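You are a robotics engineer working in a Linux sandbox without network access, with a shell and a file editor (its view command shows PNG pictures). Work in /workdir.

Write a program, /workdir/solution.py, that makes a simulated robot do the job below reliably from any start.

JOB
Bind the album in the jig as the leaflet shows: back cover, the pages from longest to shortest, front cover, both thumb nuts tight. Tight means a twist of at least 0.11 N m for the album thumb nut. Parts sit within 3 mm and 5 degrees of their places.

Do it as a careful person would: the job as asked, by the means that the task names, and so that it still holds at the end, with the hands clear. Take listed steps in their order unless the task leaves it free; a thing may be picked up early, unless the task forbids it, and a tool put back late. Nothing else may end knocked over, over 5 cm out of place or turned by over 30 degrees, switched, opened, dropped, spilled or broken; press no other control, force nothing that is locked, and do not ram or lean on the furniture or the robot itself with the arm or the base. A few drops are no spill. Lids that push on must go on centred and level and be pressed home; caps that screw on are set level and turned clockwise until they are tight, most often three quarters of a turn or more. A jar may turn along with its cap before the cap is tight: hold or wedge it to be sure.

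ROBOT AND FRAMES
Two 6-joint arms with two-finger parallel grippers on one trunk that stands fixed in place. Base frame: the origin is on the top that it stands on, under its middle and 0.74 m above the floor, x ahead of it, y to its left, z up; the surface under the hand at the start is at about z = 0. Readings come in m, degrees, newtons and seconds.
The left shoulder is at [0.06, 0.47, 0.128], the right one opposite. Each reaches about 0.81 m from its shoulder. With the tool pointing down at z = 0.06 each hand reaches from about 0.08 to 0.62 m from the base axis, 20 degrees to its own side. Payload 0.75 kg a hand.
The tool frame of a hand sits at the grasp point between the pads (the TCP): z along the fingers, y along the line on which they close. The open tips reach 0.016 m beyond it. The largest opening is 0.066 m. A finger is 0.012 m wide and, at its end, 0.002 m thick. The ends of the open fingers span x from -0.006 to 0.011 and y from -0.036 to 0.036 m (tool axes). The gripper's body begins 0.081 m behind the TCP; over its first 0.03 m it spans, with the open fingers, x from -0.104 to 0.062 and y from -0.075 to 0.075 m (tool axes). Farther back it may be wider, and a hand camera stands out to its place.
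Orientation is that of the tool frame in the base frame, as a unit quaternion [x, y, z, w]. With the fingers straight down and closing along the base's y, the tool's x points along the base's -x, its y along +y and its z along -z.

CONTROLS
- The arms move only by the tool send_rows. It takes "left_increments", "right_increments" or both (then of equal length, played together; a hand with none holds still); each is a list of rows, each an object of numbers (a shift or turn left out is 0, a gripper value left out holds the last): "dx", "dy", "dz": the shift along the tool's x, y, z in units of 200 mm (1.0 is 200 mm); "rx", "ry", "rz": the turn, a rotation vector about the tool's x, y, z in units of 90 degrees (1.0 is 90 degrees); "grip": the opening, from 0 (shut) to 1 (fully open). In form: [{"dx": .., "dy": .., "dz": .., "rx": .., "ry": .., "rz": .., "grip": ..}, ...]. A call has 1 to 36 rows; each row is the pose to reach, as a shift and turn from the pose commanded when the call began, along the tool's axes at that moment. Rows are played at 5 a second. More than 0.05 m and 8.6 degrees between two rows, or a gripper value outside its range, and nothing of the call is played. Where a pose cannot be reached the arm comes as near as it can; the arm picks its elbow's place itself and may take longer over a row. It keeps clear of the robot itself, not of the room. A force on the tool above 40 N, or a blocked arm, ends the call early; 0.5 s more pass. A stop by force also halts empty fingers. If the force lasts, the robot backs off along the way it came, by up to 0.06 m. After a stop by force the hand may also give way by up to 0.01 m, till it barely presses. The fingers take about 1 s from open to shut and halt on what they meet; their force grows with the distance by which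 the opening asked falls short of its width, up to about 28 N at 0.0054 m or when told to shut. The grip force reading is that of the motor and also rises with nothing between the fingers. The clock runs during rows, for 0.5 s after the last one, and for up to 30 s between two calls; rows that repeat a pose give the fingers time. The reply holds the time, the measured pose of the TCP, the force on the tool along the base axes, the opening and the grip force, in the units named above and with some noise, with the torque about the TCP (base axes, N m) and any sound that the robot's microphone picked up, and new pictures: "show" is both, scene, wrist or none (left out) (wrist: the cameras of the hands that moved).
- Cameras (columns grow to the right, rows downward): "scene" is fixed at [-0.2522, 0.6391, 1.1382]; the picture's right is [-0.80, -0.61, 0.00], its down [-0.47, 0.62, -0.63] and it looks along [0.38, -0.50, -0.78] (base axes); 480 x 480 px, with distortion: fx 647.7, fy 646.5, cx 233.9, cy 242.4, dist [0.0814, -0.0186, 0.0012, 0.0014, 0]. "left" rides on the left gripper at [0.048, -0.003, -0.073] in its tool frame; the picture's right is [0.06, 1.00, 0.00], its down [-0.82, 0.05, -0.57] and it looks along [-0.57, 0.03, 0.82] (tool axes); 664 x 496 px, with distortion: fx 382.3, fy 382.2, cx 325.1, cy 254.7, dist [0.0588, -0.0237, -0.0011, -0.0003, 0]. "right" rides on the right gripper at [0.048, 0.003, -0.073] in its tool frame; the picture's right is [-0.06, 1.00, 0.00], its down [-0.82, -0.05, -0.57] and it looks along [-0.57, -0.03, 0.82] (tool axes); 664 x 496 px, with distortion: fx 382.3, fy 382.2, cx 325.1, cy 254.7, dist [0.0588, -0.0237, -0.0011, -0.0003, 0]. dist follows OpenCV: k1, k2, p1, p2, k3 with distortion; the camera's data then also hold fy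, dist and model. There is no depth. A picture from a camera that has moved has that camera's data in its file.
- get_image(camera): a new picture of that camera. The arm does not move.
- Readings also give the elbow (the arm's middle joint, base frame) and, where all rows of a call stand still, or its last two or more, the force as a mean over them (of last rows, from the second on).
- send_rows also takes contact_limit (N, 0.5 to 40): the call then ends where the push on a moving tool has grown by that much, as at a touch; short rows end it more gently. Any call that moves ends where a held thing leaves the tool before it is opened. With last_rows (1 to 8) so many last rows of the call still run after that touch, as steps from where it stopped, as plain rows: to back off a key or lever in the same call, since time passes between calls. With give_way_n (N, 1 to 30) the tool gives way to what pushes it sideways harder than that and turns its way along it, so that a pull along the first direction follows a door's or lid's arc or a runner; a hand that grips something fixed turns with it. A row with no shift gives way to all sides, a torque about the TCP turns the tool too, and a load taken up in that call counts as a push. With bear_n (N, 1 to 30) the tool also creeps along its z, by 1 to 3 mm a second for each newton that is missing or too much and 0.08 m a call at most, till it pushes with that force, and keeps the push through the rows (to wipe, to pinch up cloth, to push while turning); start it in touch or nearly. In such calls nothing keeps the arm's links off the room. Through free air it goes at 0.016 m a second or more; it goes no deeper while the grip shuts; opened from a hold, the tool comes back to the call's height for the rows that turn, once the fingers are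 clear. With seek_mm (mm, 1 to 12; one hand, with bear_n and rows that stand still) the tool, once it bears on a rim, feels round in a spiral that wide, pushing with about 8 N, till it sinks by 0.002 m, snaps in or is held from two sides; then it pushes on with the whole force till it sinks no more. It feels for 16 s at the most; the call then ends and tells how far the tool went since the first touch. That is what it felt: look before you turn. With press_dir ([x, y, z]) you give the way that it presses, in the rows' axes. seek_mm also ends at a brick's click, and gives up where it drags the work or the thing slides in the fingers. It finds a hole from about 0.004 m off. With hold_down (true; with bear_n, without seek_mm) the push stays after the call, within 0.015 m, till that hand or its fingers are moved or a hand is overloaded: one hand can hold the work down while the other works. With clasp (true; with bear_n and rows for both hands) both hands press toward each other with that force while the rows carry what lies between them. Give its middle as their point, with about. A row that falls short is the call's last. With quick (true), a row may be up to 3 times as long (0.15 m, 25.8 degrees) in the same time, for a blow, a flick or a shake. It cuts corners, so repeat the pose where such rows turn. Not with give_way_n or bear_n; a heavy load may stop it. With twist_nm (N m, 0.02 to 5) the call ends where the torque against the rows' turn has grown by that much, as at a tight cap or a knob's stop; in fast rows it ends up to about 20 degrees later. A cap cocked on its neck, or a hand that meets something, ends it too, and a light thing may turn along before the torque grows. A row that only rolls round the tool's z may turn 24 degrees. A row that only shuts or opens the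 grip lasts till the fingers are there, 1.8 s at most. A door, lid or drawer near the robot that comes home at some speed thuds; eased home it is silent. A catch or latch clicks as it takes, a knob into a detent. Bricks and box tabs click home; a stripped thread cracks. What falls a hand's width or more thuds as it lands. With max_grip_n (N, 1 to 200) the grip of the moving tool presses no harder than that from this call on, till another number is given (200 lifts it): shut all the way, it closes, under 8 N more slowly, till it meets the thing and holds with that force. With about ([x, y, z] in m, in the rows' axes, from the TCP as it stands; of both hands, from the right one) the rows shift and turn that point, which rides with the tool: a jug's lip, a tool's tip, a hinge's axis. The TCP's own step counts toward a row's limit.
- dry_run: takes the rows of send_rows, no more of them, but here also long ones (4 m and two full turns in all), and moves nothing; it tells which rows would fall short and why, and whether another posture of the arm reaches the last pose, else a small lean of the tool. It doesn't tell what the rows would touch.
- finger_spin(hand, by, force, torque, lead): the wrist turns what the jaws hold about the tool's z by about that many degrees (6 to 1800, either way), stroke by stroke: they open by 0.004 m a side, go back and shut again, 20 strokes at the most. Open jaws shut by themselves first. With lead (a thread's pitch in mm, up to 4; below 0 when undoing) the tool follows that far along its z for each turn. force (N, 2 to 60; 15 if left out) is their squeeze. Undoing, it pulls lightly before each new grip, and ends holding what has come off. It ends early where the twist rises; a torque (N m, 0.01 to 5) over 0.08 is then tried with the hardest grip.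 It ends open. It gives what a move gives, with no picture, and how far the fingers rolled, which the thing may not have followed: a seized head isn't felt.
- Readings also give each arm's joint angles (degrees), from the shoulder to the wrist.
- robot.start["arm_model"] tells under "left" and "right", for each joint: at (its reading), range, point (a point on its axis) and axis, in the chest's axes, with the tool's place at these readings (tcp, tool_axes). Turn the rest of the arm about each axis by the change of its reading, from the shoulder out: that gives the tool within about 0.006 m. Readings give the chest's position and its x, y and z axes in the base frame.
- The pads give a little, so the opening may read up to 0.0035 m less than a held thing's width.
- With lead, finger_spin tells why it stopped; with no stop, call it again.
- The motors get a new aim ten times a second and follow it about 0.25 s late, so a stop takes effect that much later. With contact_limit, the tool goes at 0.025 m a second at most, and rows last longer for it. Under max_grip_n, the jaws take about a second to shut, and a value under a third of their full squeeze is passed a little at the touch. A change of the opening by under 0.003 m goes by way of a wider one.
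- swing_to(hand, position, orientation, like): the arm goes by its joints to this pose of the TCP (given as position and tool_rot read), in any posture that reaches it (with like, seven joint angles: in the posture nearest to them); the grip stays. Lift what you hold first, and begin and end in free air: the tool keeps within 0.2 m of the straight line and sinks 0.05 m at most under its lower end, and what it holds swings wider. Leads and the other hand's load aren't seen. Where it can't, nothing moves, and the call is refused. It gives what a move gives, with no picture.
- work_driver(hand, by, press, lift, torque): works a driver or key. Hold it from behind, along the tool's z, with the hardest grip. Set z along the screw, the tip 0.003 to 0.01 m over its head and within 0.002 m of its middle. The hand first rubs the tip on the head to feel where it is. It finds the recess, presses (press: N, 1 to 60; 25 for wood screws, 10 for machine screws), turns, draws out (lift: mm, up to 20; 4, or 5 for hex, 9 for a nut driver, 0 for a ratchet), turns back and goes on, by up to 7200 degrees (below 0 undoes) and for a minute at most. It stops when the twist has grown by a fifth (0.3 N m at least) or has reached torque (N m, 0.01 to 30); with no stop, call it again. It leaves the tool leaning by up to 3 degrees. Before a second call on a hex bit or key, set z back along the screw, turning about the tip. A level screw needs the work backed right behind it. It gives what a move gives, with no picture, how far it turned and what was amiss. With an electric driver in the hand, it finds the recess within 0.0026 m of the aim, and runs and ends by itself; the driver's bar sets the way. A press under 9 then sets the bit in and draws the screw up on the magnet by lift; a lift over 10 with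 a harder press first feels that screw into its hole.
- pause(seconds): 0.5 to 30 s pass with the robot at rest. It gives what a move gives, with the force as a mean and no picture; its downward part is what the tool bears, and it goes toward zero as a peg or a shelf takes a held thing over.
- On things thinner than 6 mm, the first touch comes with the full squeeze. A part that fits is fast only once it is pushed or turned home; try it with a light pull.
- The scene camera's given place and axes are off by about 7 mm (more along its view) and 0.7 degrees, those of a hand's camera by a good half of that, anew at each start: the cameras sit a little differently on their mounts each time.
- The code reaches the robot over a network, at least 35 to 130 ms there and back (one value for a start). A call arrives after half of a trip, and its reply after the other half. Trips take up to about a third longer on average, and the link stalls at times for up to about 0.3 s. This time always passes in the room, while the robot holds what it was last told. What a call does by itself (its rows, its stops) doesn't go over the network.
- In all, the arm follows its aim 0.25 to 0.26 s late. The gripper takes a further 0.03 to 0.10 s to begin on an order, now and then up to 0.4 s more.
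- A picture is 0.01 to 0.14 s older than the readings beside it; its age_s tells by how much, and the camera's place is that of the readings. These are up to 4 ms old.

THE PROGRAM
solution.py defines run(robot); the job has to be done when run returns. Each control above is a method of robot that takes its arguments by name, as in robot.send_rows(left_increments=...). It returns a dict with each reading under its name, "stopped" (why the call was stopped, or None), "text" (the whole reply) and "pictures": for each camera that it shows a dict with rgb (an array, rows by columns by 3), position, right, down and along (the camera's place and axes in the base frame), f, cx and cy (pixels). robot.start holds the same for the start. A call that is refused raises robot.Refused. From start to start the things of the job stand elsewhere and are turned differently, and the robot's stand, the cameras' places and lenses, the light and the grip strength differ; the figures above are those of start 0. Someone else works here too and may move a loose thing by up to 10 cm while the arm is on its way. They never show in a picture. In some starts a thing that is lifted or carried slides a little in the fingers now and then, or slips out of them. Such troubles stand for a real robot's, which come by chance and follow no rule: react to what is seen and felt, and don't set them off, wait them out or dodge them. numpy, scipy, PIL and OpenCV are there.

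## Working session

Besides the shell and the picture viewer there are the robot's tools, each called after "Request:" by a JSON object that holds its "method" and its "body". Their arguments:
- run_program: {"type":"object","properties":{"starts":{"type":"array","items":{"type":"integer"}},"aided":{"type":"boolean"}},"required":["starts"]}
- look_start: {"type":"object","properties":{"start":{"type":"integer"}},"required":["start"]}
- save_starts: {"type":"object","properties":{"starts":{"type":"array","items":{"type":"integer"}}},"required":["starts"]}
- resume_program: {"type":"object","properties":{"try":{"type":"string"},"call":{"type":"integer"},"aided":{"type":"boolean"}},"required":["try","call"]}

Start 0 reads:
t: 0.0
left_position: [0.342, 0.0845, 0.2135]
left_tool_rot: [0.003, 1.0, 0.008, -0.007]
left_ft_force: [-0.4, -0.8, -0.6]
left_torque: [-0.02, 0.0, 0.03]
left_finger_gap: 0.066
left_grip_force: 0.0
left_joint angles: [53.8, 26.1, 0.0, 55.9, 0.1, 99.4, 53.4]
left_elbow: [0.167, 0.3183, 0.3699]
right_position: [0.2927, -0.1994, 0.2979]
right_tool_rot: [-0.003, 1.0, -0.006, -0.006]
right_ft_force: [0.2, 0.5, 0.7]
right_torque: [0.02, 0.01, 0.01]
right_finger_gap: 0.0658
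right_grip_force: 0.0
right_joint angles: [49.3, 1.8, 0.0, 74.4, 0.1, 104.8, 48.9]
right_elbow: [0.1052, -0.4199, 0.4256]
chest position: [-0.0001, 0.0001, 0.128]
chest axes: [[1.0, 0.0004, 0.0], [-0.0004, 1.0, 0.0], [0.0, 0.0, 1.0]]
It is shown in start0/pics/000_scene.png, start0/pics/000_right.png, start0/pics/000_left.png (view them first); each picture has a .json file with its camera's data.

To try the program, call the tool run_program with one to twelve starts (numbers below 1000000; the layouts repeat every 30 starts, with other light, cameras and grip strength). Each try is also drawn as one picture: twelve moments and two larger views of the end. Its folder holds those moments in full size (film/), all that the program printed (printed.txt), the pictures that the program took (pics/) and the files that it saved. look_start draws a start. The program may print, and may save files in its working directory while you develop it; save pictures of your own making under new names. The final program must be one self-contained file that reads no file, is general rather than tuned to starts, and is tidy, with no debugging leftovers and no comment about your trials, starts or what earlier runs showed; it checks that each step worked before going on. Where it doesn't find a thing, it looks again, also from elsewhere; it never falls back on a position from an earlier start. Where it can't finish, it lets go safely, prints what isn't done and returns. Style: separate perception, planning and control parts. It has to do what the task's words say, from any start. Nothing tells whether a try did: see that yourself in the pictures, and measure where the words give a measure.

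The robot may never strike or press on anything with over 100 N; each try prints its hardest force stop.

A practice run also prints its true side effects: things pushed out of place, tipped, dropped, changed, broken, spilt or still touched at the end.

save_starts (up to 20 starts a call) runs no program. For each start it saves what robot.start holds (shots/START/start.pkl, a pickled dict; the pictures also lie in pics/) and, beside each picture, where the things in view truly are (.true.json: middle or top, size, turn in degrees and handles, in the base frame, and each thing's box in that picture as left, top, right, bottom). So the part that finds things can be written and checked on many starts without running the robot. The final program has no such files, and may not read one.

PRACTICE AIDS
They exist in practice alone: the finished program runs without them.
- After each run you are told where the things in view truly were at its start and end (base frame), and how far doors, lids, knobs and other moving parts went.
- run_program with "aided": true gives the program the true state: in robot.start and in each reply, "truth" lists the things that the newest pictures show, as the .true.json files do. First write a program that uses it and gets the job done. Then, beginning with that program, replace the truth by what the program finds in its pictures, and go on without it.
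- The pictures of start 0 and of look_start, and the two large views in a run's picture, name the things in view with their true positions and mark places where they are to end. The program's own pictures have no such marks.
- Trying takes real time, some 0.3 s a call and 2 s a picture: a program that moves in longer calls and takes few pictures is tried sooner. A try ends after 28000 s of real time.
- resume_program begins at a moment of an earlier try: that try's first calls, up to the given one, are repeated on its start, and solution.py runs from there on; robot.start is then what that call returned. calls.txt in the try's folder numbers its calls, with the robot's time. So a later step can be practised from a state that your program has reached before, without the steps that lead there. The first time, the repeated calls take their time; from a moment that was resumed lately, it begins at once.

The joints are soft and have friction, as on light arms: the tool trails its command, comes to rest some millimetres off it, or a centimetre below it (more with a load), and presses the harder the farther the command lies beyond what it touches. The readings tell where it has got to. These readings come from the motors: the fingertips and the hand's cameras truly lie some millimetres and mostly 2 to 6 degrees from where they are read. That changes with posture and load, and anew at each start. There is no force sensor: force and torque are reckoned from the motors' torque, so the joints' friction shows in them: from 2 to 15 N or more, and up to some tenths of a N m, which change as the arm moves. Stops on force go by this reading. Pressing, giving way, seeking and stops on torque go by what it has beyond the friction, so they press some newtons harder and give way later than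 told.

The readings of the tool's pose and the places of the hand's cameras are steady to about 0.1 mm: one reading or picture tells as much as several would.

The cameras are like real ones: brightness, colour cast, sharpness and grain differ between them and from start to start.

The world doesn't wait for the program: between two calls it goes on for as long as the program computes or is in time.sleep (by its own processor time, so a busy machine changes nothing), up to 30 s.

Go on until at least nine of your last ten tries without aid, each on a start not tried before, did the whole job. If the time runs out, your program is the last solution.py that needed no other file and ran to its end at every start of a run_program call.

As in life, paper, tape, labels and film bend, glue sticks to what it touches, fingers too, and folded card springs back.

```bash
cd /workdir; ls -laR . | head -60; nproc; free -g; python3 -c "import cv2, numpy, scipy; print(cv2.__version__, numpy.__version__, scipy.__version__)"; python3 --version
```

```text
.:
total 16
drwxr-xr-x  4 agent agent 4096 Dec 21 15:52 .
drwxr-xr-x 22 root  root  4096 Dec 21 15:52 ..
drwxr-xr-x  2 agent agent 4096 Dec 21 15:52 pics
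drwxr-xr-x  3 agent agent 4096 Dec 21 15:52 start0

./pics:
total 8
drwxr-xr-x 2 agent agent 4096 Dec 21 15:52 .
drwxr-xr-x 4 agent agent 4096 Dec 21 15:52 ..

./start0:
total 12
drwxr-xr-x 3 agent agent 4096 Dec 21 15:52 .
drwxr-xr-x 4 agent agent 4096 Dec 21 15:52 ..
drwxr-xr-x 2 agent agent 4096 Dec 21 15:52 pics

./start0/pics:
total 1136
drwxr-xr-x 2 agent agent   4096 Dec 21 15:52 .
drwxr-xr-x 3 agent agent   4096 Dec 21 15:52 ..
-rw-r--r-- 1 agent agent    277 Jan  1  1970 000_left.json
-rw-r--r-- 1 agent agent 393531 Jan  1  1970 000_left.png
-rw-r--r-- 1 agent agent    279 Jan  1  1970 000_right.json
-rw-r--r-- 1 agent agent 423754 Jan  1  1970 000_right.png
-rw-r--r-- 1 agent agent    277 Jan  1  1970 000_scene.json
-rw-r--r-- 1 agent agent 316665 Jan  1  1970 000_scene.png
2
               total        used        free      shared  buff/cache   available
Mem:               3           0           3           0           0           3
Swap:              0           0           0
4.12.0 2.3.5 1.16.1
Python 3.13.15
```

View /workdir/start0/pics/000_scene.png

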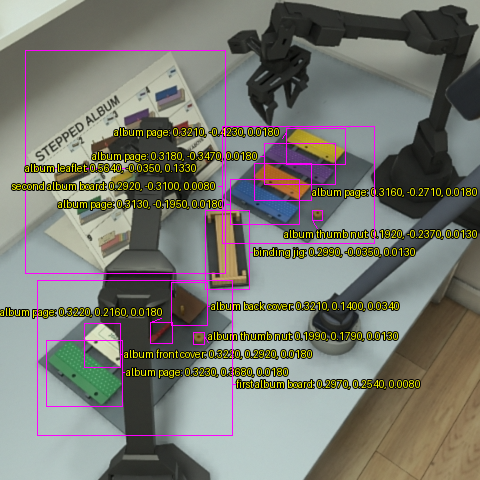

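View /workdir/start0/pics/000_right.png

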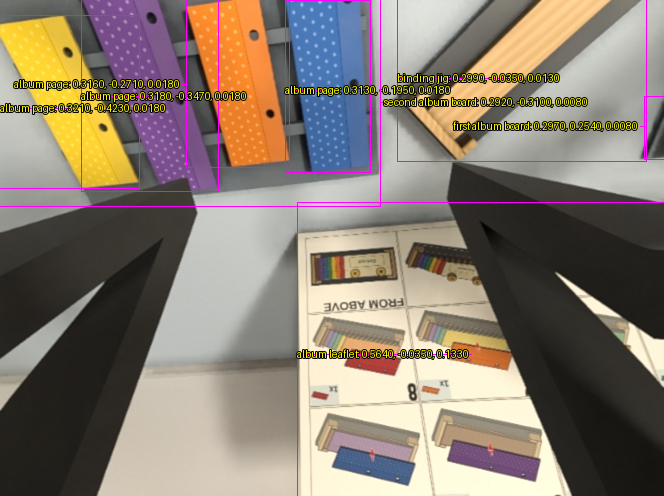

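View /workdir/start0/pics/000_left.png

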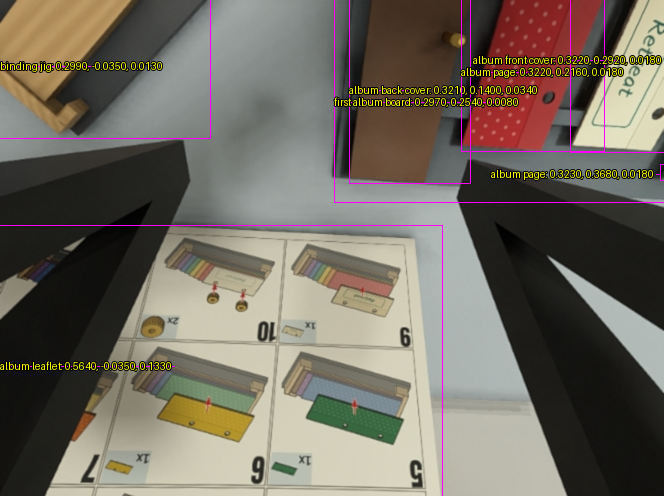

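Request:
{"method": "save_starts", "body": {"starts": [0,1,2,3,4,5,6,7,8,9,10,11,12,13,14,15,16,17,18,19]}}

```text
shots/0: start.pkl, pics/000_scene.true.json, pics/000_right.true.json, pics/000_left.true.json
shots/1: start.pkl, pics/000_scene.true.json, pics/000_right.true.json, pics/000_left.true.json
shots/2: start.pkl, pics/000_scene.true.json, pics/000_right.true.json, pics/000_left.true.json
shots/3: start.pkl, pics/000_scene.true.json, pics/000_right.true.json, pics/000_left.true.json
shots/4: start.pkl, pics/000_scene.true.json, pics/000_right.true.json, pics/000_left.true.json
shots/5: start.pkl, pics/000_scene.true.json, pics/000_right.true.json, pics/000_left.true.json
shots/6: start.pkl, pics/000_scene.true.json, pics/000_right.true.json, pics/000_left.true.json
shots/7: start.pkl, pics/000_scene.true.json, pics/000_right.true.json, pics/000_left.true.json
shots/8: start.pkl, pics/000_scene.true.json, pics/000_right.true.json, pics/000_left.true.json
shots/9: start.pkl, pics/000_scene.true.json, pics/000_right.true.json, pics/000_left.true.json
shots/10: start.pkl, pics/000_scene.true.json, pics/000_right.true.json, pics/000_left.true.json
shots/11: start.pkl, pics/000_scene.true.json, pics/000_right.true.json, pics/000_left.true.json
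shots/12: start.pkl, pics/000_scene.true.json, pics/000_right.true.json, pics/000_left.true.json
shots/13: start.pkl, pics/000_scene.true.json, pics/000_right.true.json, pics/000_left.true.json
shots/14: start.pkl, pics/000_scene.true.json, pics/000_right.true.json, pics/000_left.true.json
shots/15: start.pkl, pics/000_scene.true.json, pics/000_right.true.json, pics/000_left.true.json
shots/16: start.pkl, pics/000_scene.true.json, pics/000_right.true.json, pics/000_left.true.json
shots/17: start.pkl, pics/000_scene.true.json, pics/000_right.true.json, pics/000_left.true.json
shots/18: start.pkl, pics/000_scene.true.json, pics/000_right.true.json, pics/000_left.true.json
shots/19: start.pkl, pics/000_scene.true.json, pics/000_right.true.json, pics/000_left.true.json
```

```bash
cd /workdir; cat start0/pics/*.json; ls -R shots | head -40
```

```text
{"position": [0.2966, 0.0799, 0.2875], "right": [-0.0515, 0.9985, 0.0189], "down": [0.8244, 0.0319, 0.565], "along": [0.5636, 0.0448, -0.8249], "f": 382.3, "cx": 325.1, "cy": 254.7, "fy": 382.2, "dist": [0.0588, -0.0237, -0.0011, -0.0003, 0], "model": "radial", "age_s": 0.042}{"position": [0.2471, -0.1963, 0.3694], "right": [0.0553, 0.9984, -0.0124], "down": [0.8234, -0.0386, 0.566], "along": [0.5647, -0.0414, -0.8242], "f": 382.3, "cx": 325.1, "cy": 254.7, "fy": 382.2, "dist": [0.0588, -0.0237, -0.0011, -0.0003, 0], "model": "radial", "age_s": 0.02}{"position": [-0.2522, 0.6391, 1.1382], "right": [-0.7951, -0.6065, 0.0], "down": [-0.4733, 0.6205, -0.6253], "along": [0.3792, -0.4971, -0.7804], "f": 647.7, "cx": 233.9, "cy": 242.4, "fy": 646.5, "dist": [0.0814, -0.0186, 0.0012, 0.0014, 0], "model": "radial", "age_s": 0.06}shots:
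0
1
10
11
12
13
14
15
16
17
18
19
2
3
4
5
6
7
8
9

shots/0:
pics
start.pkl

shots/0/pics:
000_left.json
000_left.png
000_left.true.json
000_right.json
000_right.png
000_right.true.json
000_scene.json
000_scene.png
000_scene.true.json

shots/1:
pics
start.pkl
```

```bash
cd /workdir; cat shots/0/pics/000_scene.true.json; echo; python3 -c "
import pickle,pprint
d=pickle.load(open('shots/0/start.pkl','rb'))
for k,v in d.items():
    if k=='pictures':
        for c,p in v.items():
            print(c,{a:(b if a!='rgb' else b.shape) for a,b in p.items()})
    else: print(k, v)
"
```

```text
{"time_s": 0.0, "things": [{"name": "binding jig", "centre": [0.299, -0.035, 0.013], "size": [0.2, 0.084, 0.027], "yaw": 132.0, "tilt": 0, "foot_top_z": [0.0, 0.027], "box": [205, 210, 249, 289]}, {"name": "album back cover", "centre": [0.321, 0.14, 0.034], "size": [0.176, 0.056, 0.035], "yaw": -1.0, "tilt": 0, "foot_top_z": [0.016, 0.051], "box": [171, 282, 207, 325]}, {"name": "album page", "centre": [0.318, -0.347, 0.018], "size": [0.168, 0.056, 0.003], "yaw": 2.0, "tilt": 0, "foot_top_z": [0.016, 0.019], "box": [264, 143, 335, 184]}, {"name": "album page", "centre": [0.313, -0.195, 0.018], "size": [0.158, 0.056, 0.003], "yaw": 2.0, "tilt": 0, "foot_top_z": [0.016, 0.019], "box": [230, 179, 299, 224]}, {"name": "album page", "centre": [0.323, 0.368, 0.018], "size": [0.148, 0.056, 0.003], "yaw": -1.0, "tilt": 0, "foot_top_z": [0.016, 0.019], "box": [46, 340, 122, 406]}, {"name": "album page", "centre": [0.321, -0.423, 0.018], "size": [0.138, 0.056, 0.003], "yaw": 2.0, "tilt": 0, "foot_top_z": [0.016, 0.019], "box": [286, 128, 345, 164]}, {"name": "album page", "centre": [0.316, -0.271, 0.018], "size": [0.128, 0.056, 0.003], "yaw": 2.0, "tilt": 0, "foot_top_z": [0.016, 0.019], "box": [254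, 163, 311, 200]}, {"name": "album page", "centre": [0.322, 0.216, 0.018], "size": [0.118, 0.056, 0.003], "yaw": -1.0, "tilt": 0, "foot_top_z": [0.016, 0.019], "box": [150, 322, 172, 343]}, {"name": "album front cover", "centre": [0.322, 0.292, 0.018], "size": [0.108, 0.056, 0.003], "yaw": -1.0, "tilt": 0, "foot_top_z": [0.016, 0.019], "box": [84, 323, 120, 367]}, {"name": "album thumb nut", "centre": [0.199, 0.179, 0.013], "size": [0.022, 0.022, 0.014], "yaw": -91.0, "tilt": 0, "foot_top_z": [0.006, 0.02], "box": [193, 332, 204, 344]}, {"name": "album thumb nut", "centre": [0.192, -0.237, 0.013], "size": [0.022, 0.022, 0.014], "yaw": -88.0, "tilt": 0, "foot_top_z": [0.006, 0.02], "box": [312, 210, 322, 220]}, {"name": "first album board", "centre": [0.297, 0.254, 0.008], "size": [0.304, 0.24, 0.016], "yaw": -91.0, "tilt": 0, "foot_top_z": [0.0, 0.016], "box": [37, 280, 232, 435]}, {"name": "album leaflet", "centre": [0.564, -0.035, 0.133], "size": [0.42, 0.193, 0.265], "yaw": -90.0, "tilt": 0, "foot_top_z": [0.0, 0.265], "box": [25, 50, 225, 273]}, {"name": "second album board", "centre": [0.292, -0.31, 0.008], "size": [0.304, 0.24, 0.016], "yaw": -88.0, "tilt": 0, "foot_top_z": [0.0, 0.016], "box": [222, 126, 374, 243]}]}
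stopped None
text t: 0.0
left_position: [0.342, 0.0845, 0.2135]
left_tool_rot: [0.003, 1.0, 0.008, -0.007]
left_ft_force: [-0.4, -0.8, -0.6]
left_torque: [-0.02, 0.0, 0.03]
left_finger_gap: 0.066
left_grip_force: 0.0
left_joint angles: [53.8, 26.1, 0.0, 55.9, 0.1, 99.4, 53.4]
left_elbow: [0.167, 0.3183, 0.3699]
right_position: [0.2927, -0.1994, 0.2979]
right_tool_rot: [-0.003, 1.0, -0.006, -0.006]
right_ft_force: [0.2, 0.5, 0.7]
right_torque: [0.02, 0.01, 0.01]
right_finger_gap: 0.0658
right_grip_force: 0.0
right_joint angles: [49.3, 1.8, 0.0, 74.4, 0.1, 104.8, 48.9]
right_elbow: [0.1052, -0.4199, 0.4256]
chest position: [-0.0001, 0.0001, 0.128]
chest axes: [[1.0, 0.0004, 0.0], [-0.0004, 1.0, 0.0], [0.0, 0.0, 1.0]]
t 0.0
left_position [0.342, 0.0845, 0.2135]
left_tool_rot [0.003, 1.0, 0.008, -0.007]
left_ft_force [-0.4, -0.8, -0.6]
left_torque [-0.02, 0.0, 0.03]
left_finger_gap 0.066
left_grip_force 0.0
left_joint angles [53.8, 26.1, 0.0, 55.9, 0.1, 99.4, 53.4]
left_elbow [0.167, 0.3183, 0.3699]
right_position [0.2927, -0.1994, 0.2979]
right_tool_rot [-0.003, 1.0, -0.006, -0.006]
right_ft_force [0.2, 0.5, 0.7]
right_torque [0.02, 0.01, 0.01]
right_finger_gap 0.0658
right_grip_force 0.0
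right_joint angles [49.3, 1.8, 0.0, 74.4, 0.1, 104.8, 48.9]
right_elbow [0.1052, -0.4199, 0.4256]
chest position [-0.0001, 0.0001, 0.128]
chest axes [[1.0, 0.0004, 0.0], [-0.0004, 1.0, 0.0], [0.0, 0.0, 1.0]]
scene {'position': array([-0.2522,  0.6391,  1.1382]), 'right': array([-0.7951, -0.6065,  0.    ]), 'down': array([-0.4733,  0.6205, -0.6253]), 'along': array([ 0.3792, -0.4971, -0.7804]), 'f': 647.7, 'cx': 233.9, 'cy': 242.4, 'fy': 646.5, 'dist': array([ 0.0814, -0.0186,  0.0012,  0.0014,  0.    ]), 'model': 'radial', 'age_s': 0.06, 'rgb': (480, 480, 3)}
right {'position': array([ 0.2471, -0.1963,  0.3694]), 'right': array([ 0.0553,  0.9984, -0.0124]), 'down': array([ 0.8234, -0.0386,  0.566 ]), 'along': array([ 0.5647, -0.0414, -0.8242]), 'f': 382.3, 'cx': 325.1, 'cy': 254.7, 'fy': 382.2, 'dist': array([ 0.0588, -0.0237, -0.0011, -0.0003,  0.    ]), 'model': 'radial', 'age_s': 0.02, 'rgb': (496, 664, 3)}
left {'position': array([0.2966, 0.0799, 0.2875]), 'right': array([-0.0515,  0.9985,  0.0189]), 'down': array([0.8244, 0.0319, 0.565 ]), 'along': array([ 0.5636,  0.0448, -0.8249]), 'f': 382.3, 'cx': 325.1, 'cy': 254.7, 'fy': 382.2, 'dist': array([ 0.0588, -0.0237, -0.0011, -0.0003,  0.    ]), 'model': 'radial', 'age_s': 0.042, 'rgb': (496, 664, 3)}
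arm_model {'left': {'at': [53.79, 26.08, 0.0, 55.87, 0.08, 99.39, 53.38], 'range': [[-175.0, 175.0], [-104.0, 70.0], [0.0, 0.0], [2.0, 178.0], [-175.0, 175.0], [-105.0, 126.0], [-175.0, 175.0]], 'point': [[0.06, 0.47, -0.048], [0.06, 0.47, 0.0], [0.06, 0.47, 0.0], [0.1695, 0.3204, 0.2433], [0.2865, 0.1607, 0.2713], [0.345, 0.0808, 0.2853], [0.3435, 0.0827, 0.1806]], 'axis': [[0.0, 0.0, -1.0], [0.8068, 0.5908, 0.0], [0.0, 0.0, 0.0], [0.8068, 0.5908, 0.0], [-0.585, 0.7989, -0.14], [0.8069, 0.5906, -0.0013], [0.0149, -0.0181, 0.9997]], 'slides': [False, False, False, False, False, False, False], 'tcp': [0.3421, 0.0844, 0.0856], 'tool_axes': [[-0.9999, 0.0064, 0.0142], [0.0067, 0.9998, 0.018], [-0.0141, 0.0181, -0.9997]]}, 'right': {'at': [49.3, 1.8, 0.0, 74.41, 0.12, 104.82, 48.93], 'range': [[-175.0, 175.0], [-104.0, 70.0], [0.0, 0.0], [2.0, 178.0], [-175.0, 175.0], [-105.0, 126.0], [-175.0, 175.0]], 'point': [[0.06, -0.47, -0.048], [0.06, -0.47, 0.0], [0.06, -0.47, 0.0], [0.105, -0.4177, 0.298], [0.2316, -0.2705, 0.3457], [0.295, -0.1968, 0.3695], [0.2936, -0.1981, 0.2648]], 'axis': [[0.0, 0.0, 1.0], [-0.7581, 0.6521, 0.0], [0.0, 0.0, 0.0], [-0.7581, 0.6521, 0.0], [0.6333, 0.7363, 0.2384], [-0.7585, 0.6517, 0.0021], [-0.0133, -0.0123, -0.9998]], 'slides': [False, False, False, False, False, False, False], 'tcp': [0.2924, -0.1993, 0.1698], 'tool_axes': [[-0.9999, -0.0062, 0.0126], [-0.0063, 0.9999, -0.0122], [-0.0125, -0.0123, -0.9998]]}}
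```

Request:
{"method": "save_starts", "body": {"starts": [20,21,22,23,24,25,26,27,28,29]}}

```text
shots/20: start.pkl, pics/000_scene.true.json, pics/000_right.true.json, pics/000_left.true.json
shots/21: start.pkl, pics/000_scene.true.json, pics/000_right.true.json, pics/000_left.true.json
shots/22: start.pkl, pics/000_scene.true.json, pics/000_right.true.json, pics/000_left.true.json
shots/23: start.pkl, pics/000_scene.true.json, pics/000_right.true.json, pics/000_left.true.json
shots/24: start.pkl, pics/000_scene.true.json, pics/000_right.true.json, pics/000_left.true.json
shots/25: start.pkl, pics/000_scene.true.json, pics/000_right.true.json, pics/000_left.true.json
shots/26: start.pkl, pics/000_scene.true.json, pics/000_right.true.json, pics/000_left.true.json
shots/27: start.pkl, pics/000_scene.true.json, pics/000_right.true.json, pics/000_left.true.json
shots/28: start.pkl, pics/000_scene.true.json, pics/000_right.true.json, pics/000_left.true.json
shots/29: start.pkl, pics/000_scene.true.json, pics/000_right.true.json, pics/000_left.true.json
```

```bash
cd /workdir; mkdir -p tools view; cat > tools/summ.py <<'E'
import json,pickle,numpy as np
for s in range(30):
    th={}
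    L=[]
    for c in ['scene','left','right']:
        t=json.load(open(f'shots/{s}/pics/000_{c}.true.json'))
        for x in t['things']:
            k=(x['name'],tuple(x['centre']))
            if k not in th: th[k]=x
    d=pickle.load(open(f'shots/{s}/start.pkl','rb'))
    print('==',s,d['left_position'],d['right_position'],np.round(d['pictures']['scene']['position'],2), d['chest position'])
    for k,x in th.items():
        if 'page' in x['name'] and s>3: continue
        print('   ',x['name'],x['centre'],x['size'],x['yaw'],x['tilt'])
E
python3 tools/summ.py | head -150
python3 - <<'E'
from PIL import Image
im=Image.new('RGB',(480*4,480*3))
for i in range(12):
    im.paste(Image.open(f'/workdir/shots/{i}/pics/000_scene.png'),((i%4)*480,(i//4)*480))
im.save('/workdir/view/m.png')
E
```

```text
== 0 [0.342, 0.0845, 0.2135] [0.2927, -0.1994, 0.2979] [-0.25  0.64  1.14] [-0.0001, 0.0001, 0.128]
    binding jig [0.299, -0.035, 0.013] [0.2, 0.084, 0.027] 132.0 0
    album back cover [0.321, 0.14, 0.034] [0.176, 0.056, 0.035] -1.0 0
    album page [0.318, -0.347, 0.018] [0.168, 0.056, 0.003] 2.0 0
    album page [0.313, -0.195, 0.018] [0.158, 0.056, 0.003] 2.0 0
    album page [0.323, 0.368, 0.018] [0.148, 0.056, 0.003] -1.0 0
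    album page [0.321, -0.423, 0.018] [0.138, 0.056, 0.003] 2.0 0
    album page [0.316, -0.271, 0.018] [0.128, 0.056, 0.003] 2.0 0
    album page [0.322, 0.216, 0.018] [0.118, 0.056, 0.003] -1.0 0
    album front cover [0.322, 0.292, 0.018] [0.108, 0.056, 0.003] -1.0 0
    album thumb nut [0.199, 0.179, 0.013] [0.022, 0.022, 0.014] -91.0 0
    album thumb nut [0.192, -0.237, 0.013] [0.022, 0.022, 0.014] -88.0 0
    first album board [0.297, 0.254, 0.008] [0.304, 0.24, 0.016] -91.0 0
    album leaflet [0.564, -0.035, 0.133] [0.42, 0.193, 0.265] -90.0 0
    second album board [0.292, -0.31, 0.008] [0.304, 0.24, 0.016] -88.0 0
== 1 [0.3483, 0.0515, 0.2117] [0.3317, -0.3255, 0.2574] [-0.4   0.7   0.96] [-0.0001, 0.0, 0.1281]
    binding jig [0.285, -0.08, 0.013] [0.2, 0.084, 0.027] -90.0 0
    album back cover [0.314, 0.1, 0.034] [0.176, 0.056, 0.035] 2.0 0
    album page [0.323, -0.42, 0.018] [0.168, 0.056, 0.003] -10.0 0
    album page [0.349, -0.271, 0.018] [0.158, 0.056, 0.003] -10.0 0
    album page [0.307, 0.328, 0.018] [0.148, 0.056, 0.003] 2.0 0
    album page [0.31, -0.495, 0.018] [0.138, 0.056, 0.003] -10.0 0
    album page [0.336, -0.345, 0.018] [0.128, 0.056, 0.003] -10.0 0
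    album page [0.311, 0.176, 0.018] [0.118, 0.056, 0.003] 2.0 0
    album front cover [0.309, 0.252, 0.018] [0.108, 0.056, 0.003] 2.0 0
    album thumb nut [0.191, 0.135, 0.013] [0.022, 0.022, 0.014] -88.0 0
    album thumb nut [0.223, -0.287, 0.013] [0.022, 0.022, 0.014] -100.0 0
    second album board [0.305, -0.379, 0.008] [0.304, 0.24, 0.016] -100.0 0
    first album board [0.285, 0.213, 0.008] [0.304, 0.24, 0.016] -88.0 0
    album leaflet [0.569, -0.062, 0.133] [0.42, 0.193, 0.265] -92.0 0
== 2 [0.3642, 0.2047, 0.214] [0.335, -0.107, 0.247] [-0.32  0.73  1.07] [-0.0, 0.0, 0.1281]
    binding jig [0.335, 0.07, 0.013] [0.2, 0.084, 0.027] -90.0 0
    album back cover [0.355, 0.242, 0.034] [0.176, 0.056, 0.035] -3.0 0
    album page [0.376, -0.266, 0.018] [0.168, 0.056, 0.003] -3.0 0
    album page [0.385, -0.114, 0.018] [0.158, 0.056, 0.003] -3.0 0
    album page [0.368, 0.47, 0.018] [0.148, 0.056, 0.003] -3.0 0
    album page [0.371, -0.342, 0.018] [0.138, 0.056, 0.003] -3.0 0
    album page [0.381, -0.19, 0.018] [0.128, 0.056, 0.003] -3.0 0
    album page [0.359, 0.318, 0.018] [0.118, 0.056, 0.003] -3.0 0
    album front cover [0.363, 0.394, 0.018] [0.108, 0.056, 0.003] -3.0 0
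    album thumb nut [0.235, 0.287, 0.013] [0.022, 0.022, 0.014] -93.0 0
    album thumb nut [0.261, -0.145, 0.013] [0.022, 0.022, 0.014] -93.0 0
    first album board [0.336, 0.358, 0.008] [0.304, 0.24, 0.016] -93.0 0
    second album board [0.353, -0.227, 0.008] [0.304, 0.24, 0.016] -93.0 0
    album leaflet [0.627, 0.058, 0.133] [0.42, 0.193, 0.265] -92.0 0
== 3 [0.4268, 0.3292, 0.2152] [0.3457, -0.0617, 0.2133] [-0.27  1.15  1.36] [-0.0, -0.0001, 0.128]
    binding jig [0.266, 0.134, 0.013] [0.2, 0.084, 0.027] 0.0 0
    album back cover [0.329, 0.249, 0.034] [0.176, 0.056, 0.035] 0.0 0
    album page [0.315, -0.241, 0.018] [0.168, 0.056, 0.003] -3.0 0
    album page [0.323, -0.089, 0.018] [0.158, 0.056, 0.003] -3.0 0
    album page [0.327, 0.477, 0.018] [0.148, 0.056, 0.003] 0.0 0
    album page [0.311, -0.317, 0.018] [0.138, 0.056, 0.003] -3.0 0
    album page [0.319, -0.165, 0.018] [0.128, 0.056, 0.003] -3.0 0
    album page [0.328, 0.325, 0.018] [0.118, 0.056, 0.003] 0.0 0
    album front cover [0.328, 0.401, 0.018] [0.108, 0.056, 0.003] 0.0 0
    album thumb nut [0.206, 0.287, 0.013] [0.022, 0.022, 0.014] -90.0 0
    album thumb nut [0.199, -0.121, 0.013] [0.022, 0.022, 0.014] -93.0 0
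    first album board [0.303, 0.363, 0.008] [0.304, 0.24, 0.016] -90.0 0
    second album board [0.292, -0.202, 0.008] [0.304, 0.24, 0.016] -93.0 0
    album leaflet [0.581, 0.08, 0.133] [0.42, 0.193, 0.265] -89.0 0
== 4 [0.3232, 0.1435, 0.2641] [0.3327, -0.1137, 0.2135] [-0.32  0.64  0.65] [-0.0001, 0.0001, 0.128]
    binding jig [0.235, 0.02, 0.013] [0.2, 0.084, 0.027] -90.0 0
    album back cover [0.303, 0.198, 0.034] [0.176, 0.056, 0.035] 9.0 0
    album front cover [0.28, 0.348, 0.018] [0.108, 0.056, 0.003] 9.0 0
    album thumb nut [0.177, 0.217, 0.013] [0.022, 0.022, 0.014] -81.0 0
    album thumb nut [0.156, -0.215, 0.013] [0.022, 0.022, 0.014] -85.0 0
    album leaflet [0.533, 0.038, 0.133] [0.42, 0.193, 0.265] -89.0 0
    second album board [0.259, -0.283, 0.008] [0.304, 0.24, 0.016] -85.0 0
    first album board [0.261, 0.307, 0.008] [0.304, 0.24, 0.016] -81.0 0
== 5 [0.3453, 0.0745, 0.2393] [0.3622, -0.2066, 0.2148] [-0.25  0.63  1.15] [0.0002, -0.0002, 0.1281]
    binding jig [0.285, -0.03, 0.013] [0.2, 0.084, 0.027] -90.0 0
    album back cover [0.339, 0.148, 0.034] [0.176, 0.056, 0.035] 5.0 0
    album front cover [0.326, 0.299, 0.018] [0.108, 0.056, 0.003] 5.0 0
    album thumb nut [0.214, 0.175, 0.013] [0.022, 0.022, 0.014] -85.0 0
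    album thumb nut [0.21, -0.229, 0.013] [0.022, 0.022, 0.014] -102.0 0
    second album board [0.29, -0.323, 0.008] [0.304, 0.24, 0.016] -102.0 0
    album leaflet [0.583, -0.024, 0.133] [0.42, 0.193, 0.265] -90.0 0
    first album board [0.305, 0.259, 0.008] [0.304, 0.24, 0.016] -85.0 0
== 6 [0.2873, 0.0143, 0.2121] [0.3385, -0.3289, 0.2495] [-0.17  0.19  1.37] [-0.0001, -0.0002, 0.1279]
    binding jig [0.285, -0.08, 0.013] [0.2, 0.084, 0.027] -90.0 0
    album back cover [0.343, 0.091, 0.034] [0.176, 0.056, 0.035] -1.0 0
    album front cover [0.347, 0.243, 0.018] [0.108, 0.056, 0.003] -1.0 0
    album thumb nut [0.222, 0.132, 0.013] [0.022, 0.022, 0.014] -91.0 0
    album thumb nut [0.203, -0.292, 0.013] [0.022, 0.022, 0.014] -85.0 0
    second album board [0.307, -0.358, 0.008] [0.304, 0.24, 0.016] -85.0 0
    first album board [0.321, 0.205, 0.008] [0.304, 0.24, 0.016] -91.0 0
    album leaflet [0.566, -0.081, 0.133] [0.42, 0.193, 0.265] -90.0 0
== 7 [0.3684, 0.1963, 0.2137] [0.328, -0.126, 0.2133] [-0.87  1.43  1.44] [0.0002, -0.0, 0.1278]
    binding jig [0.235, 0.02, 0.013] [0.2, 0.084, 0.027] -90.0 0
    album back cover [0.28, 0.194, 0.034] [0.176, 0.056, 0.035] 4.0 0
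    album front cover [0.27, 0.346, 0.018] [0.108, 0.056, 0.003] 4.0 0
    album thumb nut [0.144, 0.241, 0.013] [0.022, 0.022, 0.014] 171.0 0
    album thumb nut [0.136, -0.206, 0.013] [0.022, 0.022, 0.014] 169.0 0
    second album board [0.236, -0.258, 0.008] [0.304, 0.24, 0.016] -86.0 0
    first album board [0.248, 0.306, 0.008] [0.304, 0.24, 0.016] -86.0 0
    album leaflet [0.536, 0.006, 0.133] [0.42, 0.193, 0.265] -89.0 0
== 8 [0.3405, 0.0903, 0.213] [0.3029, -0.1817, 0.2369] [-0.11 -0.22  1.39] [-0.0, 0.0001, 0.128]
    binding jig [0.335, -0.03, 0.013] [0.2, 0.084, 0.027] -90.0 0
    album back cover [0.358, 0.13, 0.034] [0.176, 0.056, 0.035] -1.0 0
    album front cover [0.361, 0.282, 0.018] [0.108, 0.056, 0.003] -1.0 0
    album thumb nut [0.236, 0.17, 0.013] [0.022, 0.022, 0.014] -91.0 0
    album thumb nut [0.277, -0.24, 0.013] [0.022, 0.022, 0.014] 67.0 0
    first album board [0.335, 0.244, 0.008] [0.304, 0.24, 0.016] -91.0 0
    second album board [0.364, -0.336, 0.008] [0.304, 0.24, 0.016] -92.0 0
    album leaflet [0.625, -0.03, 0.133] [0.42, 0.193, 0.265] -90.0 0
== 9 [0.3498, 0.0459, 0.2133] [0.4242, -0.3427, 0.2406] [ 0.01 -0.69  0.84] [0.0, -0.0, 0.1279]
    binding jig [0.304, -0.087, 0.013] [0.2, 0.084, 0.027] -54.0 0
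    album back cover [0.345, 0.111, 0.034] [0.176, 0.056, 0.035] 1.0 0
    album front cover [0.341, 0.263, 0.018] [0.108, 0.056, 0.003] 1.0 0
    album thumb nut [0.222, 0.146, 0.013] [0.022, 0.022, 0.014] -89.0 0
    second album board [0.305, -0.371, 0.008] [0.304, 0.24, 0.016] -94.0 0
    first album board [0.317, 0.224, 0.008] [0.304, 0.24, 0.016] -89.0 0
    album leaflet [0.585, -0.086, 0.133] [0.42, 0.193, 0.265] -89.0 0
== 10 [0.3378, 0.0992, 0.2143] [0.356, -0.2177, 0.2153] [-0.38  0.88  0.87] [-0.0001, -0.0, 0.128]
    binding jig [0.271, -0.016, 0.013] [0.2, 0.084, 0.027] -124.0 0
    album back cover [0.349, 0.164, 0.034] [0.176, 0.056, 0.035] 8.0 0
    album front cover [0.328, 0.315, 0.018] [0.108, 0.056, 0.003] 8.0 0
    album thumb nut [0.223, 0.185, 0.013] [0.022, 0.022, 0.014] -82.0 0
    album thumb nut [0.229, -0.25, 0.013] [0.022, 0.022, 0.014] -95.0 0
    second album board [0.32, -0.334, 0.008] [0.304, 0.24, 0.016] -95.0 0
    first album board [0.309, 0.273, 0.008] [0.304, 0.24, 0.016] -82.0 0
    album leaflet [0.58, -0.036, 0.133] [0.42, 0.193, 0.265] -92.0 0
== 11 [0.3502, 0.0358, 0.2127] [0.3247, -0.2638, 0.2944] [0.07 0.1  1.07] [0.0001, 0.0001, 0.1278]
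    binding jig [0.354, -0.04, 0.013] [0.2, 0.084, 0.027] 5.0 0
    album back cover [0.386, 0.098, 0.034] [0.176, 0.056, 0.035] -2.0 0
    album front cover [0.392, 0.25, 0.018] [0.108, 0.056, 0.003] -2.0 0
    album thumb nut [0.266, 0.141, 0.013] [0.022, 0.022, 0.014] -92.0 0
    album thumb nut [0.274, -0.294, 0.013] [0.022, 0.022, 0.014] -96.0 0
    first album board [0.366, 0.213, 0.008] [0.304, 0.24, 0.016] -92.0 0
    album leaflet [0.627, -0.064, 0.133] [0.42, 0.193, 0.265] -88.0 0
    second album board [0.362, -0.38, 0.008] [0.304, 0.24, 0.016] -96.0 0
== 12 [0.336, 0.1078, 0.2129] [0.32, -0.1464, 0.2137] [-0.02 -0.18  1.06] [0.0001, 0.0, 0.1283]
    binding jig [0.285, -0.03, 0.013] [0.2, 0.084, 0.027] -90.0 0
    album back cover [0.316, 0.16, 0.034] [0.176, 0.056, 0.035] -8.0 0
    album front cover [0.339, 0.31, 0.018] [0.108, 0.056, 0.003] -8.0 0
    album thumb nut [0.197, 0.196, 0.013] [0.022, 0.022, 0.014] -178.0 0
    album thumb nut [0.194, -0.236, 0.013] [0.022, 0.022, 0.014] -94.0 0
    first album board [0.308, 0.276, 0.008] [0.304, 0.24, 0.016] -98.0 0
    second album board [0.285, -0.319, 0.008] [0.304, 0.24, 0.016] -94.0 0
    album leaflet [0.578, -0.051, 0.133] [0.42, 0.193, 0.265] -88.0 0
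== 13 [0.3315, 0.1195, 0.2138] [0.3104, -0.1686, 0.2605] [-0.35  0.54  0.56] [0.0001, -0.0002, 0.1279]
    binding jig [0.298, -0.012, 0.013] [0.2, 0.084, 0.027] -19.0 0
    album back cover [0.35, 0.137, 0.034] [0.176, 0.056, 0.035] 3.0 0
    album front cover [0.342, 0.289, 0.018] [0.108, 0.056, 0.003] 3.0 0
    album thumb nut [0.226, 0.169, 0.013] [0.022, 0.022, 0.014] -87.0 0
    album thumb nut [0.224, -0.223, 0.013] [0.022, 0.022, 0.014] -99.0 0
    first album board [0.319, 0.25, 0.008] [0.304, 0.24, 0.016] -87.0 0
    second album board [0.307, -0.314, 0.008] [0.304, 0.24, 0.016] -99.0 0
    album leaflet [0.582, -0.049, 0.133] [0.42, 0.193, 0.265] -88.0 0
== 14 [0.3396, 0.0956, 0.2125] [0.3681, -0.195, 0.2141] [-0.7   0.93  1.2 ] [-0.0002, -0.0001, 0.128]
```

View /workdir/view/m.png

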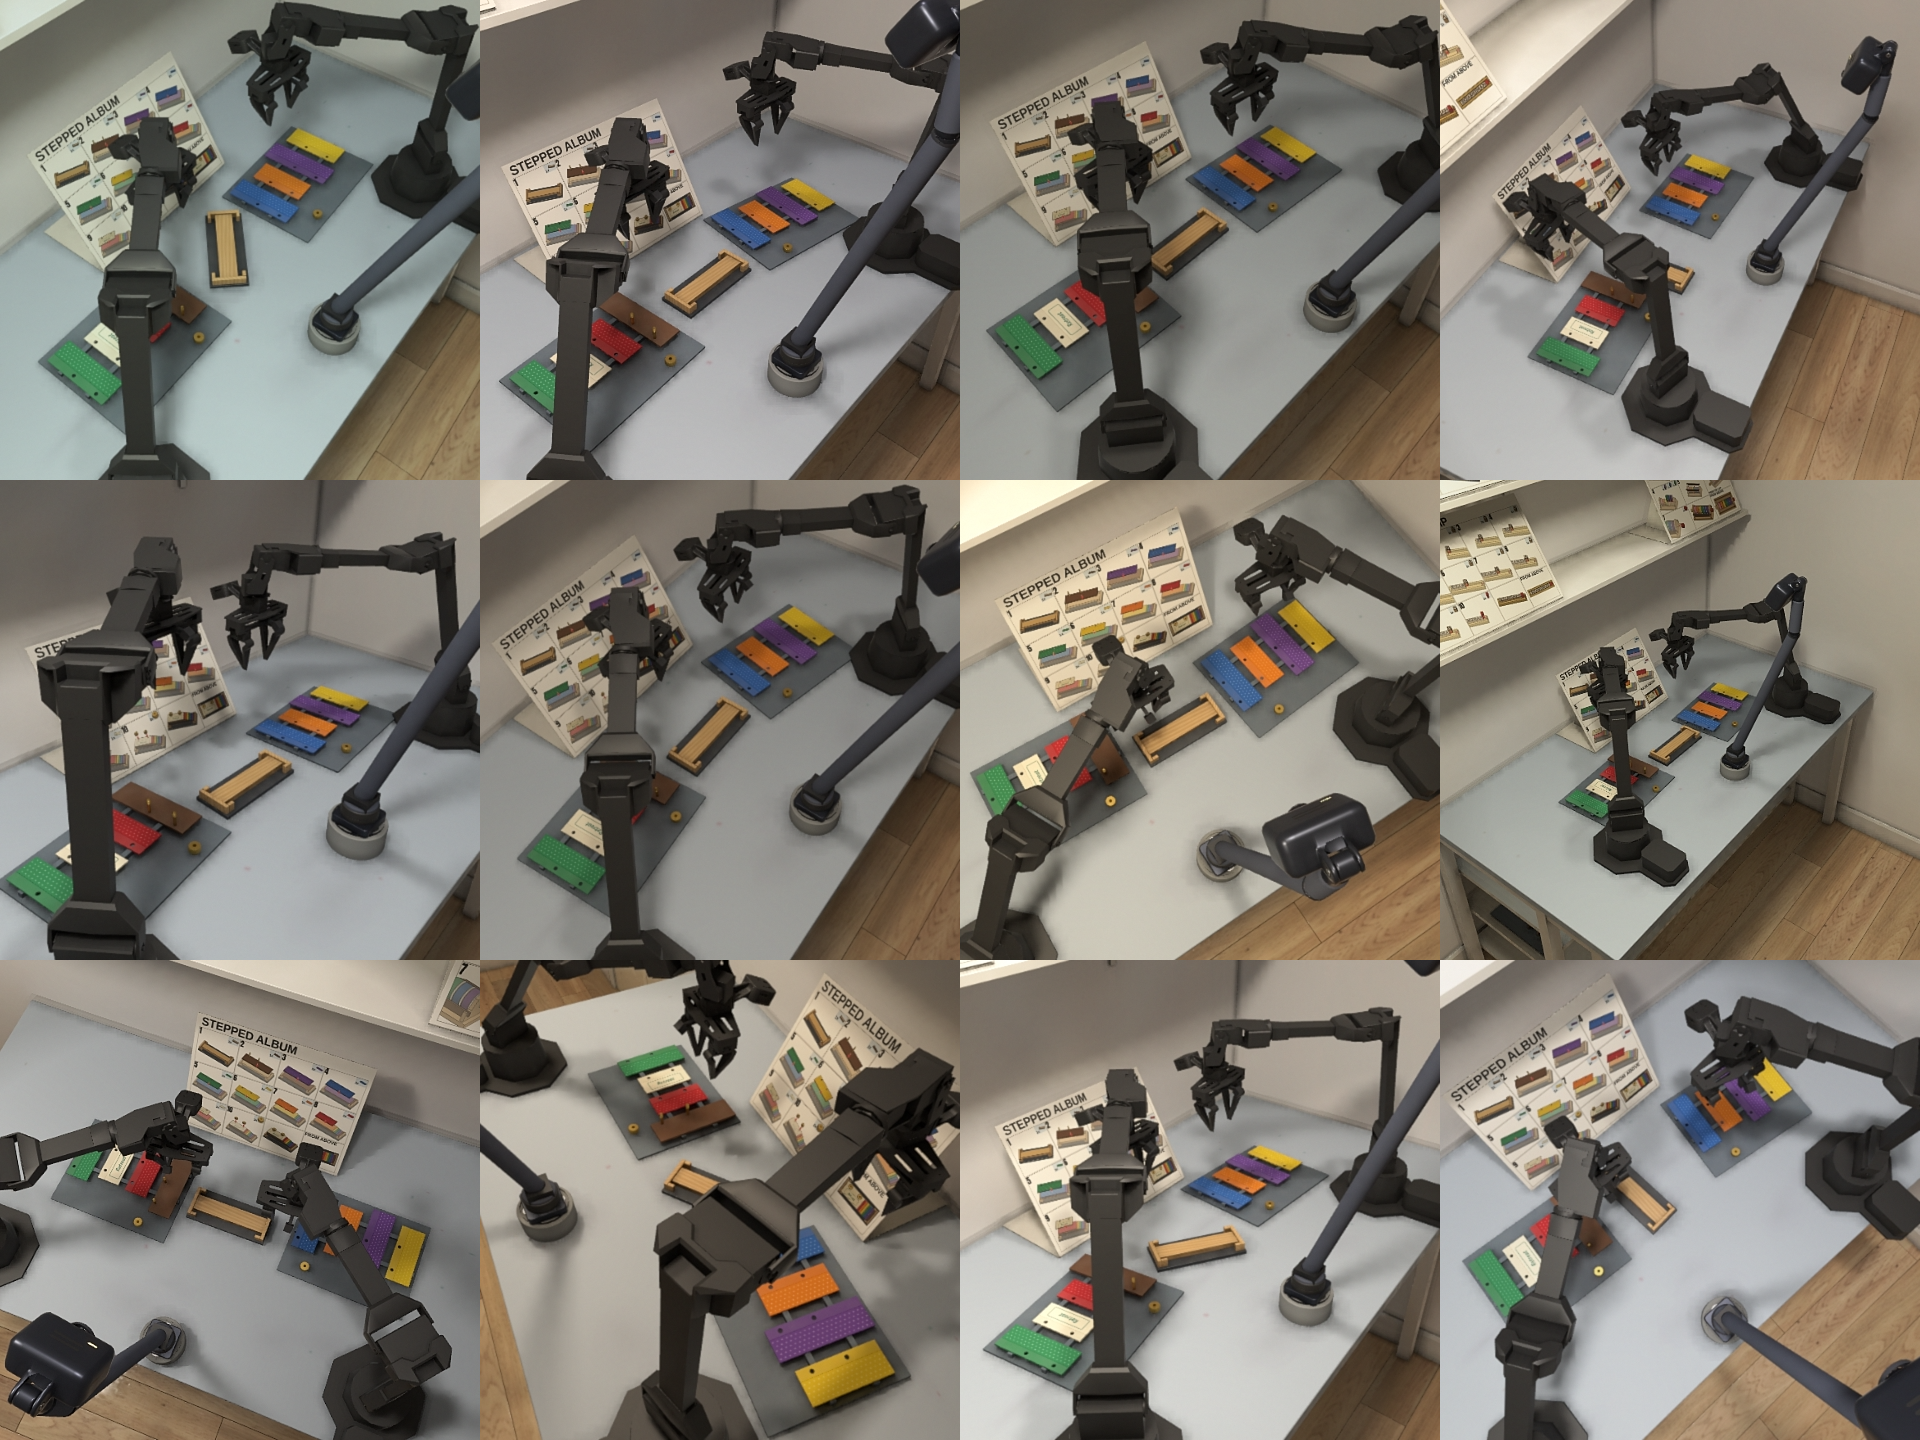

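```bash
cd /workdir; cat > tools/summ.py <<'E'
import json,pickle,numpy as np
for s in range(30):
    th={}
    for c in ['scene','left','right']:
        t=json.load(open(f'shots/{s}/pics/000_{c}.true.json'))
        for x in t['things']:
            k=(x['name'],tuple(x['centre']))
            if k not in th: th[k]=x
    def f(n): return ' '.join('(%.3f,%.3f,%d)'%(x['centre'][0],x['centre'][1],x['yaw']) for x in th.values() if x['name']==n)
    pg=sorted([x for x in th.values() if 'page' in x['name'] or 'cover' in x['name']],key=lambda x:x['centre'][1])
    print(s,'J',f('binding jig'),'B1',f('first album board'),'B2',f('second album board'),'N',f('album thumb nut'),'L',f('album leaflet'),[int(x['size'][0]*1000) for x in pg])
E
python3 tools/summ.py 
python3 - <<'E'
from PIL import Image
im=Image.new('RGB',(320*6,320*3))
for i in range(18):
    im.paste(Image.open(f'/workdir/shots/{i+12}/pics/000_scene.png').resize((320,320)),((i%6)*320,(i//6)*320))
im.save('/workdir/view/m.png')
E
```

```text
0 J (0.299,-0.035,132) B1 (0.297,0.254,-91) B2 (0.292,-0.310,-88) N (0.199,0.179,-91) (0.192,-0.237,-88) L (0.564,-0.035,-90) [138, 168, 128, 158, 176, 118, 108, 148]
1 J (0.285,-0.080,-90) B1 (0.285,0.213,-88) B2 (0.305,-0.379,-100) N (0.191,0.135,-88) (0.223,-0.287,-100) L (0.569,-0.062,-92) [138, 168, 128, 158, 176, 118, 108, 148]
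2 J (0.335,0.070,-90) B1 (0.336,0.358,-93) B2 (0.353,-0.227,-93) N (0.235,0.287,-93) (0.261,-0.145,-93) L (0.627,0.058,-92) [138, 168, 128, 158, 176, 118, 108, 148]
3 J (0.266,0.134,0) B1 (0.303,0.363,-90) B2 (0.292,-0.202,-93) N (0.206,0.287,-90) (0.199,-0.121,-93) L (0.581,0.080,-89) [138, 168, 128, 158, 176, 118, 108, 148]
4 J (0.235,0.020,-90) B1 (0.261,0.307,-81) B2 (0.259,-0.283,-85) N (0.177,0.217,-81) (0.156,-0.215,-85) L (0.533,0.038,-89) [138, 168, 128, 158, 176, 118, 108, 148]
5 J (0.285,-0.030,-90) B1 (0.305,0.259,-85) B2 (0.290,-0.323,-102) N (0.214,0.175,-85) (0.210,-0.229,-102) L (0.583,-0.024,-90) [138, 168, 128, 158, 176, 118, 108, 148]
6 J (0.285,-0.080,-90) B1 (0.321,0.205,-91) B2 (0.307,-0.358,-85) N (0.222,0.132,-91) (0.203,-0.292,-85) L (0.566,-0.081,-90) [138, 168, 128, 158, 176, 118, 108, 148]
7 J (0.235,0.020,-90) B1 (0.248,0.306,-86) B2 (0.236,-0.258,-86) N (0.144,0.241,171) (0.136,-0.206,169) L (0.536,0.006,-89) [138, 168, 128, 158, 176, 118, 108, 148]
8 J (0.335,-0.030,-90) B1 (0.335,0.244,-91) B2 (0.364,-0.336,-92) N (0.236,0.170,-91) (0.277,-0.240,67) L (0.625,-0.030,-90) [138, 168, 128, 158, 176, 118, 108, 148]
9 J (0.304,-0.087,-54) B1 (0.317,0.224,-89) B2 (0.305,-0.371,-94) N (0.222,0.146,-89) L (0.585,-0.086,-89) [138, 168, 128, 158, 176, 118, 108, 148]
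10 J (0.271,-0.016,-124) B1 (0.309,0.273,-82) B2 (0.320,-0.334,-95) N (0.223,0.185,-82) (0.229,-0.250,-95) L (0.580,-0.036,-92) [138, 168, 128, 158, 176, 118, 108, 148]
11 J (0.354,-0.040,5) B1 (0.366,0.213,-92) B2 (0.362,-0.380,-96) N (0.266,0.141,-92) (0.274,-0.294,-96) L (0.627,-0.064,-88) [138, 168, 128, 158, 176, 118, 108, 148]
12 J (0.285,-0.030,-90) B1 (0.308,0.276,-98) B2 (0.285,-0.319,-94) N (0.197,0.196,-178) (0.194,-0.236,-94) L (0.578,-0.051,-88) [138, 168, 128, 158, 176, 118, 108, 148]
13 J (0.298,-0.012,-19) B1 (0.319,0.250,-87) B2 (0.307,-0.314,-99) N (0.226,0.169,-87) (0.224,-0.223,-99) L (0.582,-0.049,-88) [138, 168, 128, 158, 176, 118, 108, 148]
14 J (0.285,-0.030,-90) B1 (0.302,0.276,-100) B2 (0.286,-0.326,-82) N (0.194,0.218,-100) (0.165,-0.248,39) L (0.582,-0.027,-88) [138, 168, 128, 158, 176, 118, 108, 148]
15 J (0.335,-0.080,-90) B1 (0.337,0.209,-98) B2 (0.334,-0.358,-89) N (0.218,0.156,-27) (0.236,-0.283,-89) L (0.613,-0.069,-87) [138, 168, 128, 158, 176, 118, 108, 148]
16 J (0.285,-0.030,-90) B1 (0.311,0.272,-102) B2 (0.302,-0.334,-107) N (0.200,0.219,-102) (0.230,-0.234,-107) L (0.581,-0.010,-89) [138, 168, 128, 158, 176, 118, 108, 148]
17 J (0.283,0.037,-173) B1 (0.284,0.266,-92) B2 (0.282,-0.312,-87) N (0.184,0.194,-92) (0.181,-0.241,-87) L (0.575,-0.027,-92) [138, 168, 128, 158, 176, 118, 108, 148]
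18 J (0.335,0.070,-90) B1 (0.339,0.346,-92) B2 (0.332,-0.218,-102) N (0.253,-0.124,-102) L (0.635,0.052,-91) [138, 168, 128, 158, 176, 118, 108, 148]
19 J (0.285,-0.080,-90) B1 (0.297,0.213,-96) B2 (0.302,-0.358,-94) N (0.193,0.148,-96) (0.210,-0.276,-94) L (0.567,-0.065,-87) [138, 168, 128, 158, 176, 118, 108, 148]
20 J (0.235,0.020,-90) B1 (0.256,0.299,-85) B2 (0.263,-0.289,-84) N (0.166,0.215,-85) (0.177,-0.222,-88) L (0.526,0.040,-94) [138, 168, 128, 158, 176, 118, 108, 148]
21 J (0.285,-0.080,-90) B1 (0.281,0.214,-87) B2 (0.311,-0.359,-86) N (0.189,0.132,-87) (0.208,-0.290,-86) L (0.566,-0.064,-88) [138, 168, 128, 158, 176, 118, 108, 148]
22 J (0.252,-0.090,148) B1 (0.235,0.206,-96) B2 (0.253,-0.352,-90) N (0.130,0.141,-96) (0.156,-0.277,-90) L (0.529,-0.075,-88) [138, 168, 128, 158, 176, 118, 108, 148]
23 J (0.326,-0.035,-57) B1 (0.342,0.272,-96) B2 (0.358,-0.330,-81) N (0.237,0.206,-96) (0.250,-0.270,-81) L (0.623,-0.042,-89) [138, 168, 128, 158, 176, 118, 108, 148]
24 J (0.235,0.048,170) B1 (0.266,0.289,-84) B2 (0.245,-0.254,-89) N (0.178,0.184,-133) (0.147,-0.179,-89) L (0.534,0.023,-91) [138, 168, 128, 158, 176, 118, 108, 148]
25 J (0.285,-0.030,-90) B1 (0.283,0.243,-88) B2 (0.283,-0.322,-81) N (0.199,0.183,-71) (0.175,-0.262,-81) L (0.571,-0.036,-90) [138, 168, 128, 158, 176, 118, 108, 148]
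26 J (0.335,0.070,-90) B1 (0.332,0.360,-95) B2 (0.362,-0.215,-86) N (0.228,0.293,-95) (0.260,-0.145,-86) L (0.615,0.082,-92) [138, 168, 128, 158, 176, 118, 108, 148]
27 J (0.285,-0.030,-90) B1 (0.286,0.263,-96) B2 (0.309,-0.330,-94) N (0.182,0.197,-96) (0.232,-0.261,-15) L (0.575,-0.014,-93) [138, 168, 128, 158, 176, 118, 108, 148]
28 J (0.335,-0.030,-90) B1 (0.364,0.248,-92) B2 (0.333,-0.307,-91) N (0.238,-0.229,-91) L (0.620,-0.031,-87) [138, 168, 128, 158, 176, 118, 108, 148]
29 J (0.232,-0.043,-27) B1 (0.250,0.214,-88) B2 (0.268,-0.359,-96) N (0.157,0.134,-88) (0.180,-0.273,-96) L (0.527,-0.071,-90) [138, 168, 128, 158, 176, 118, 108, 148]
```

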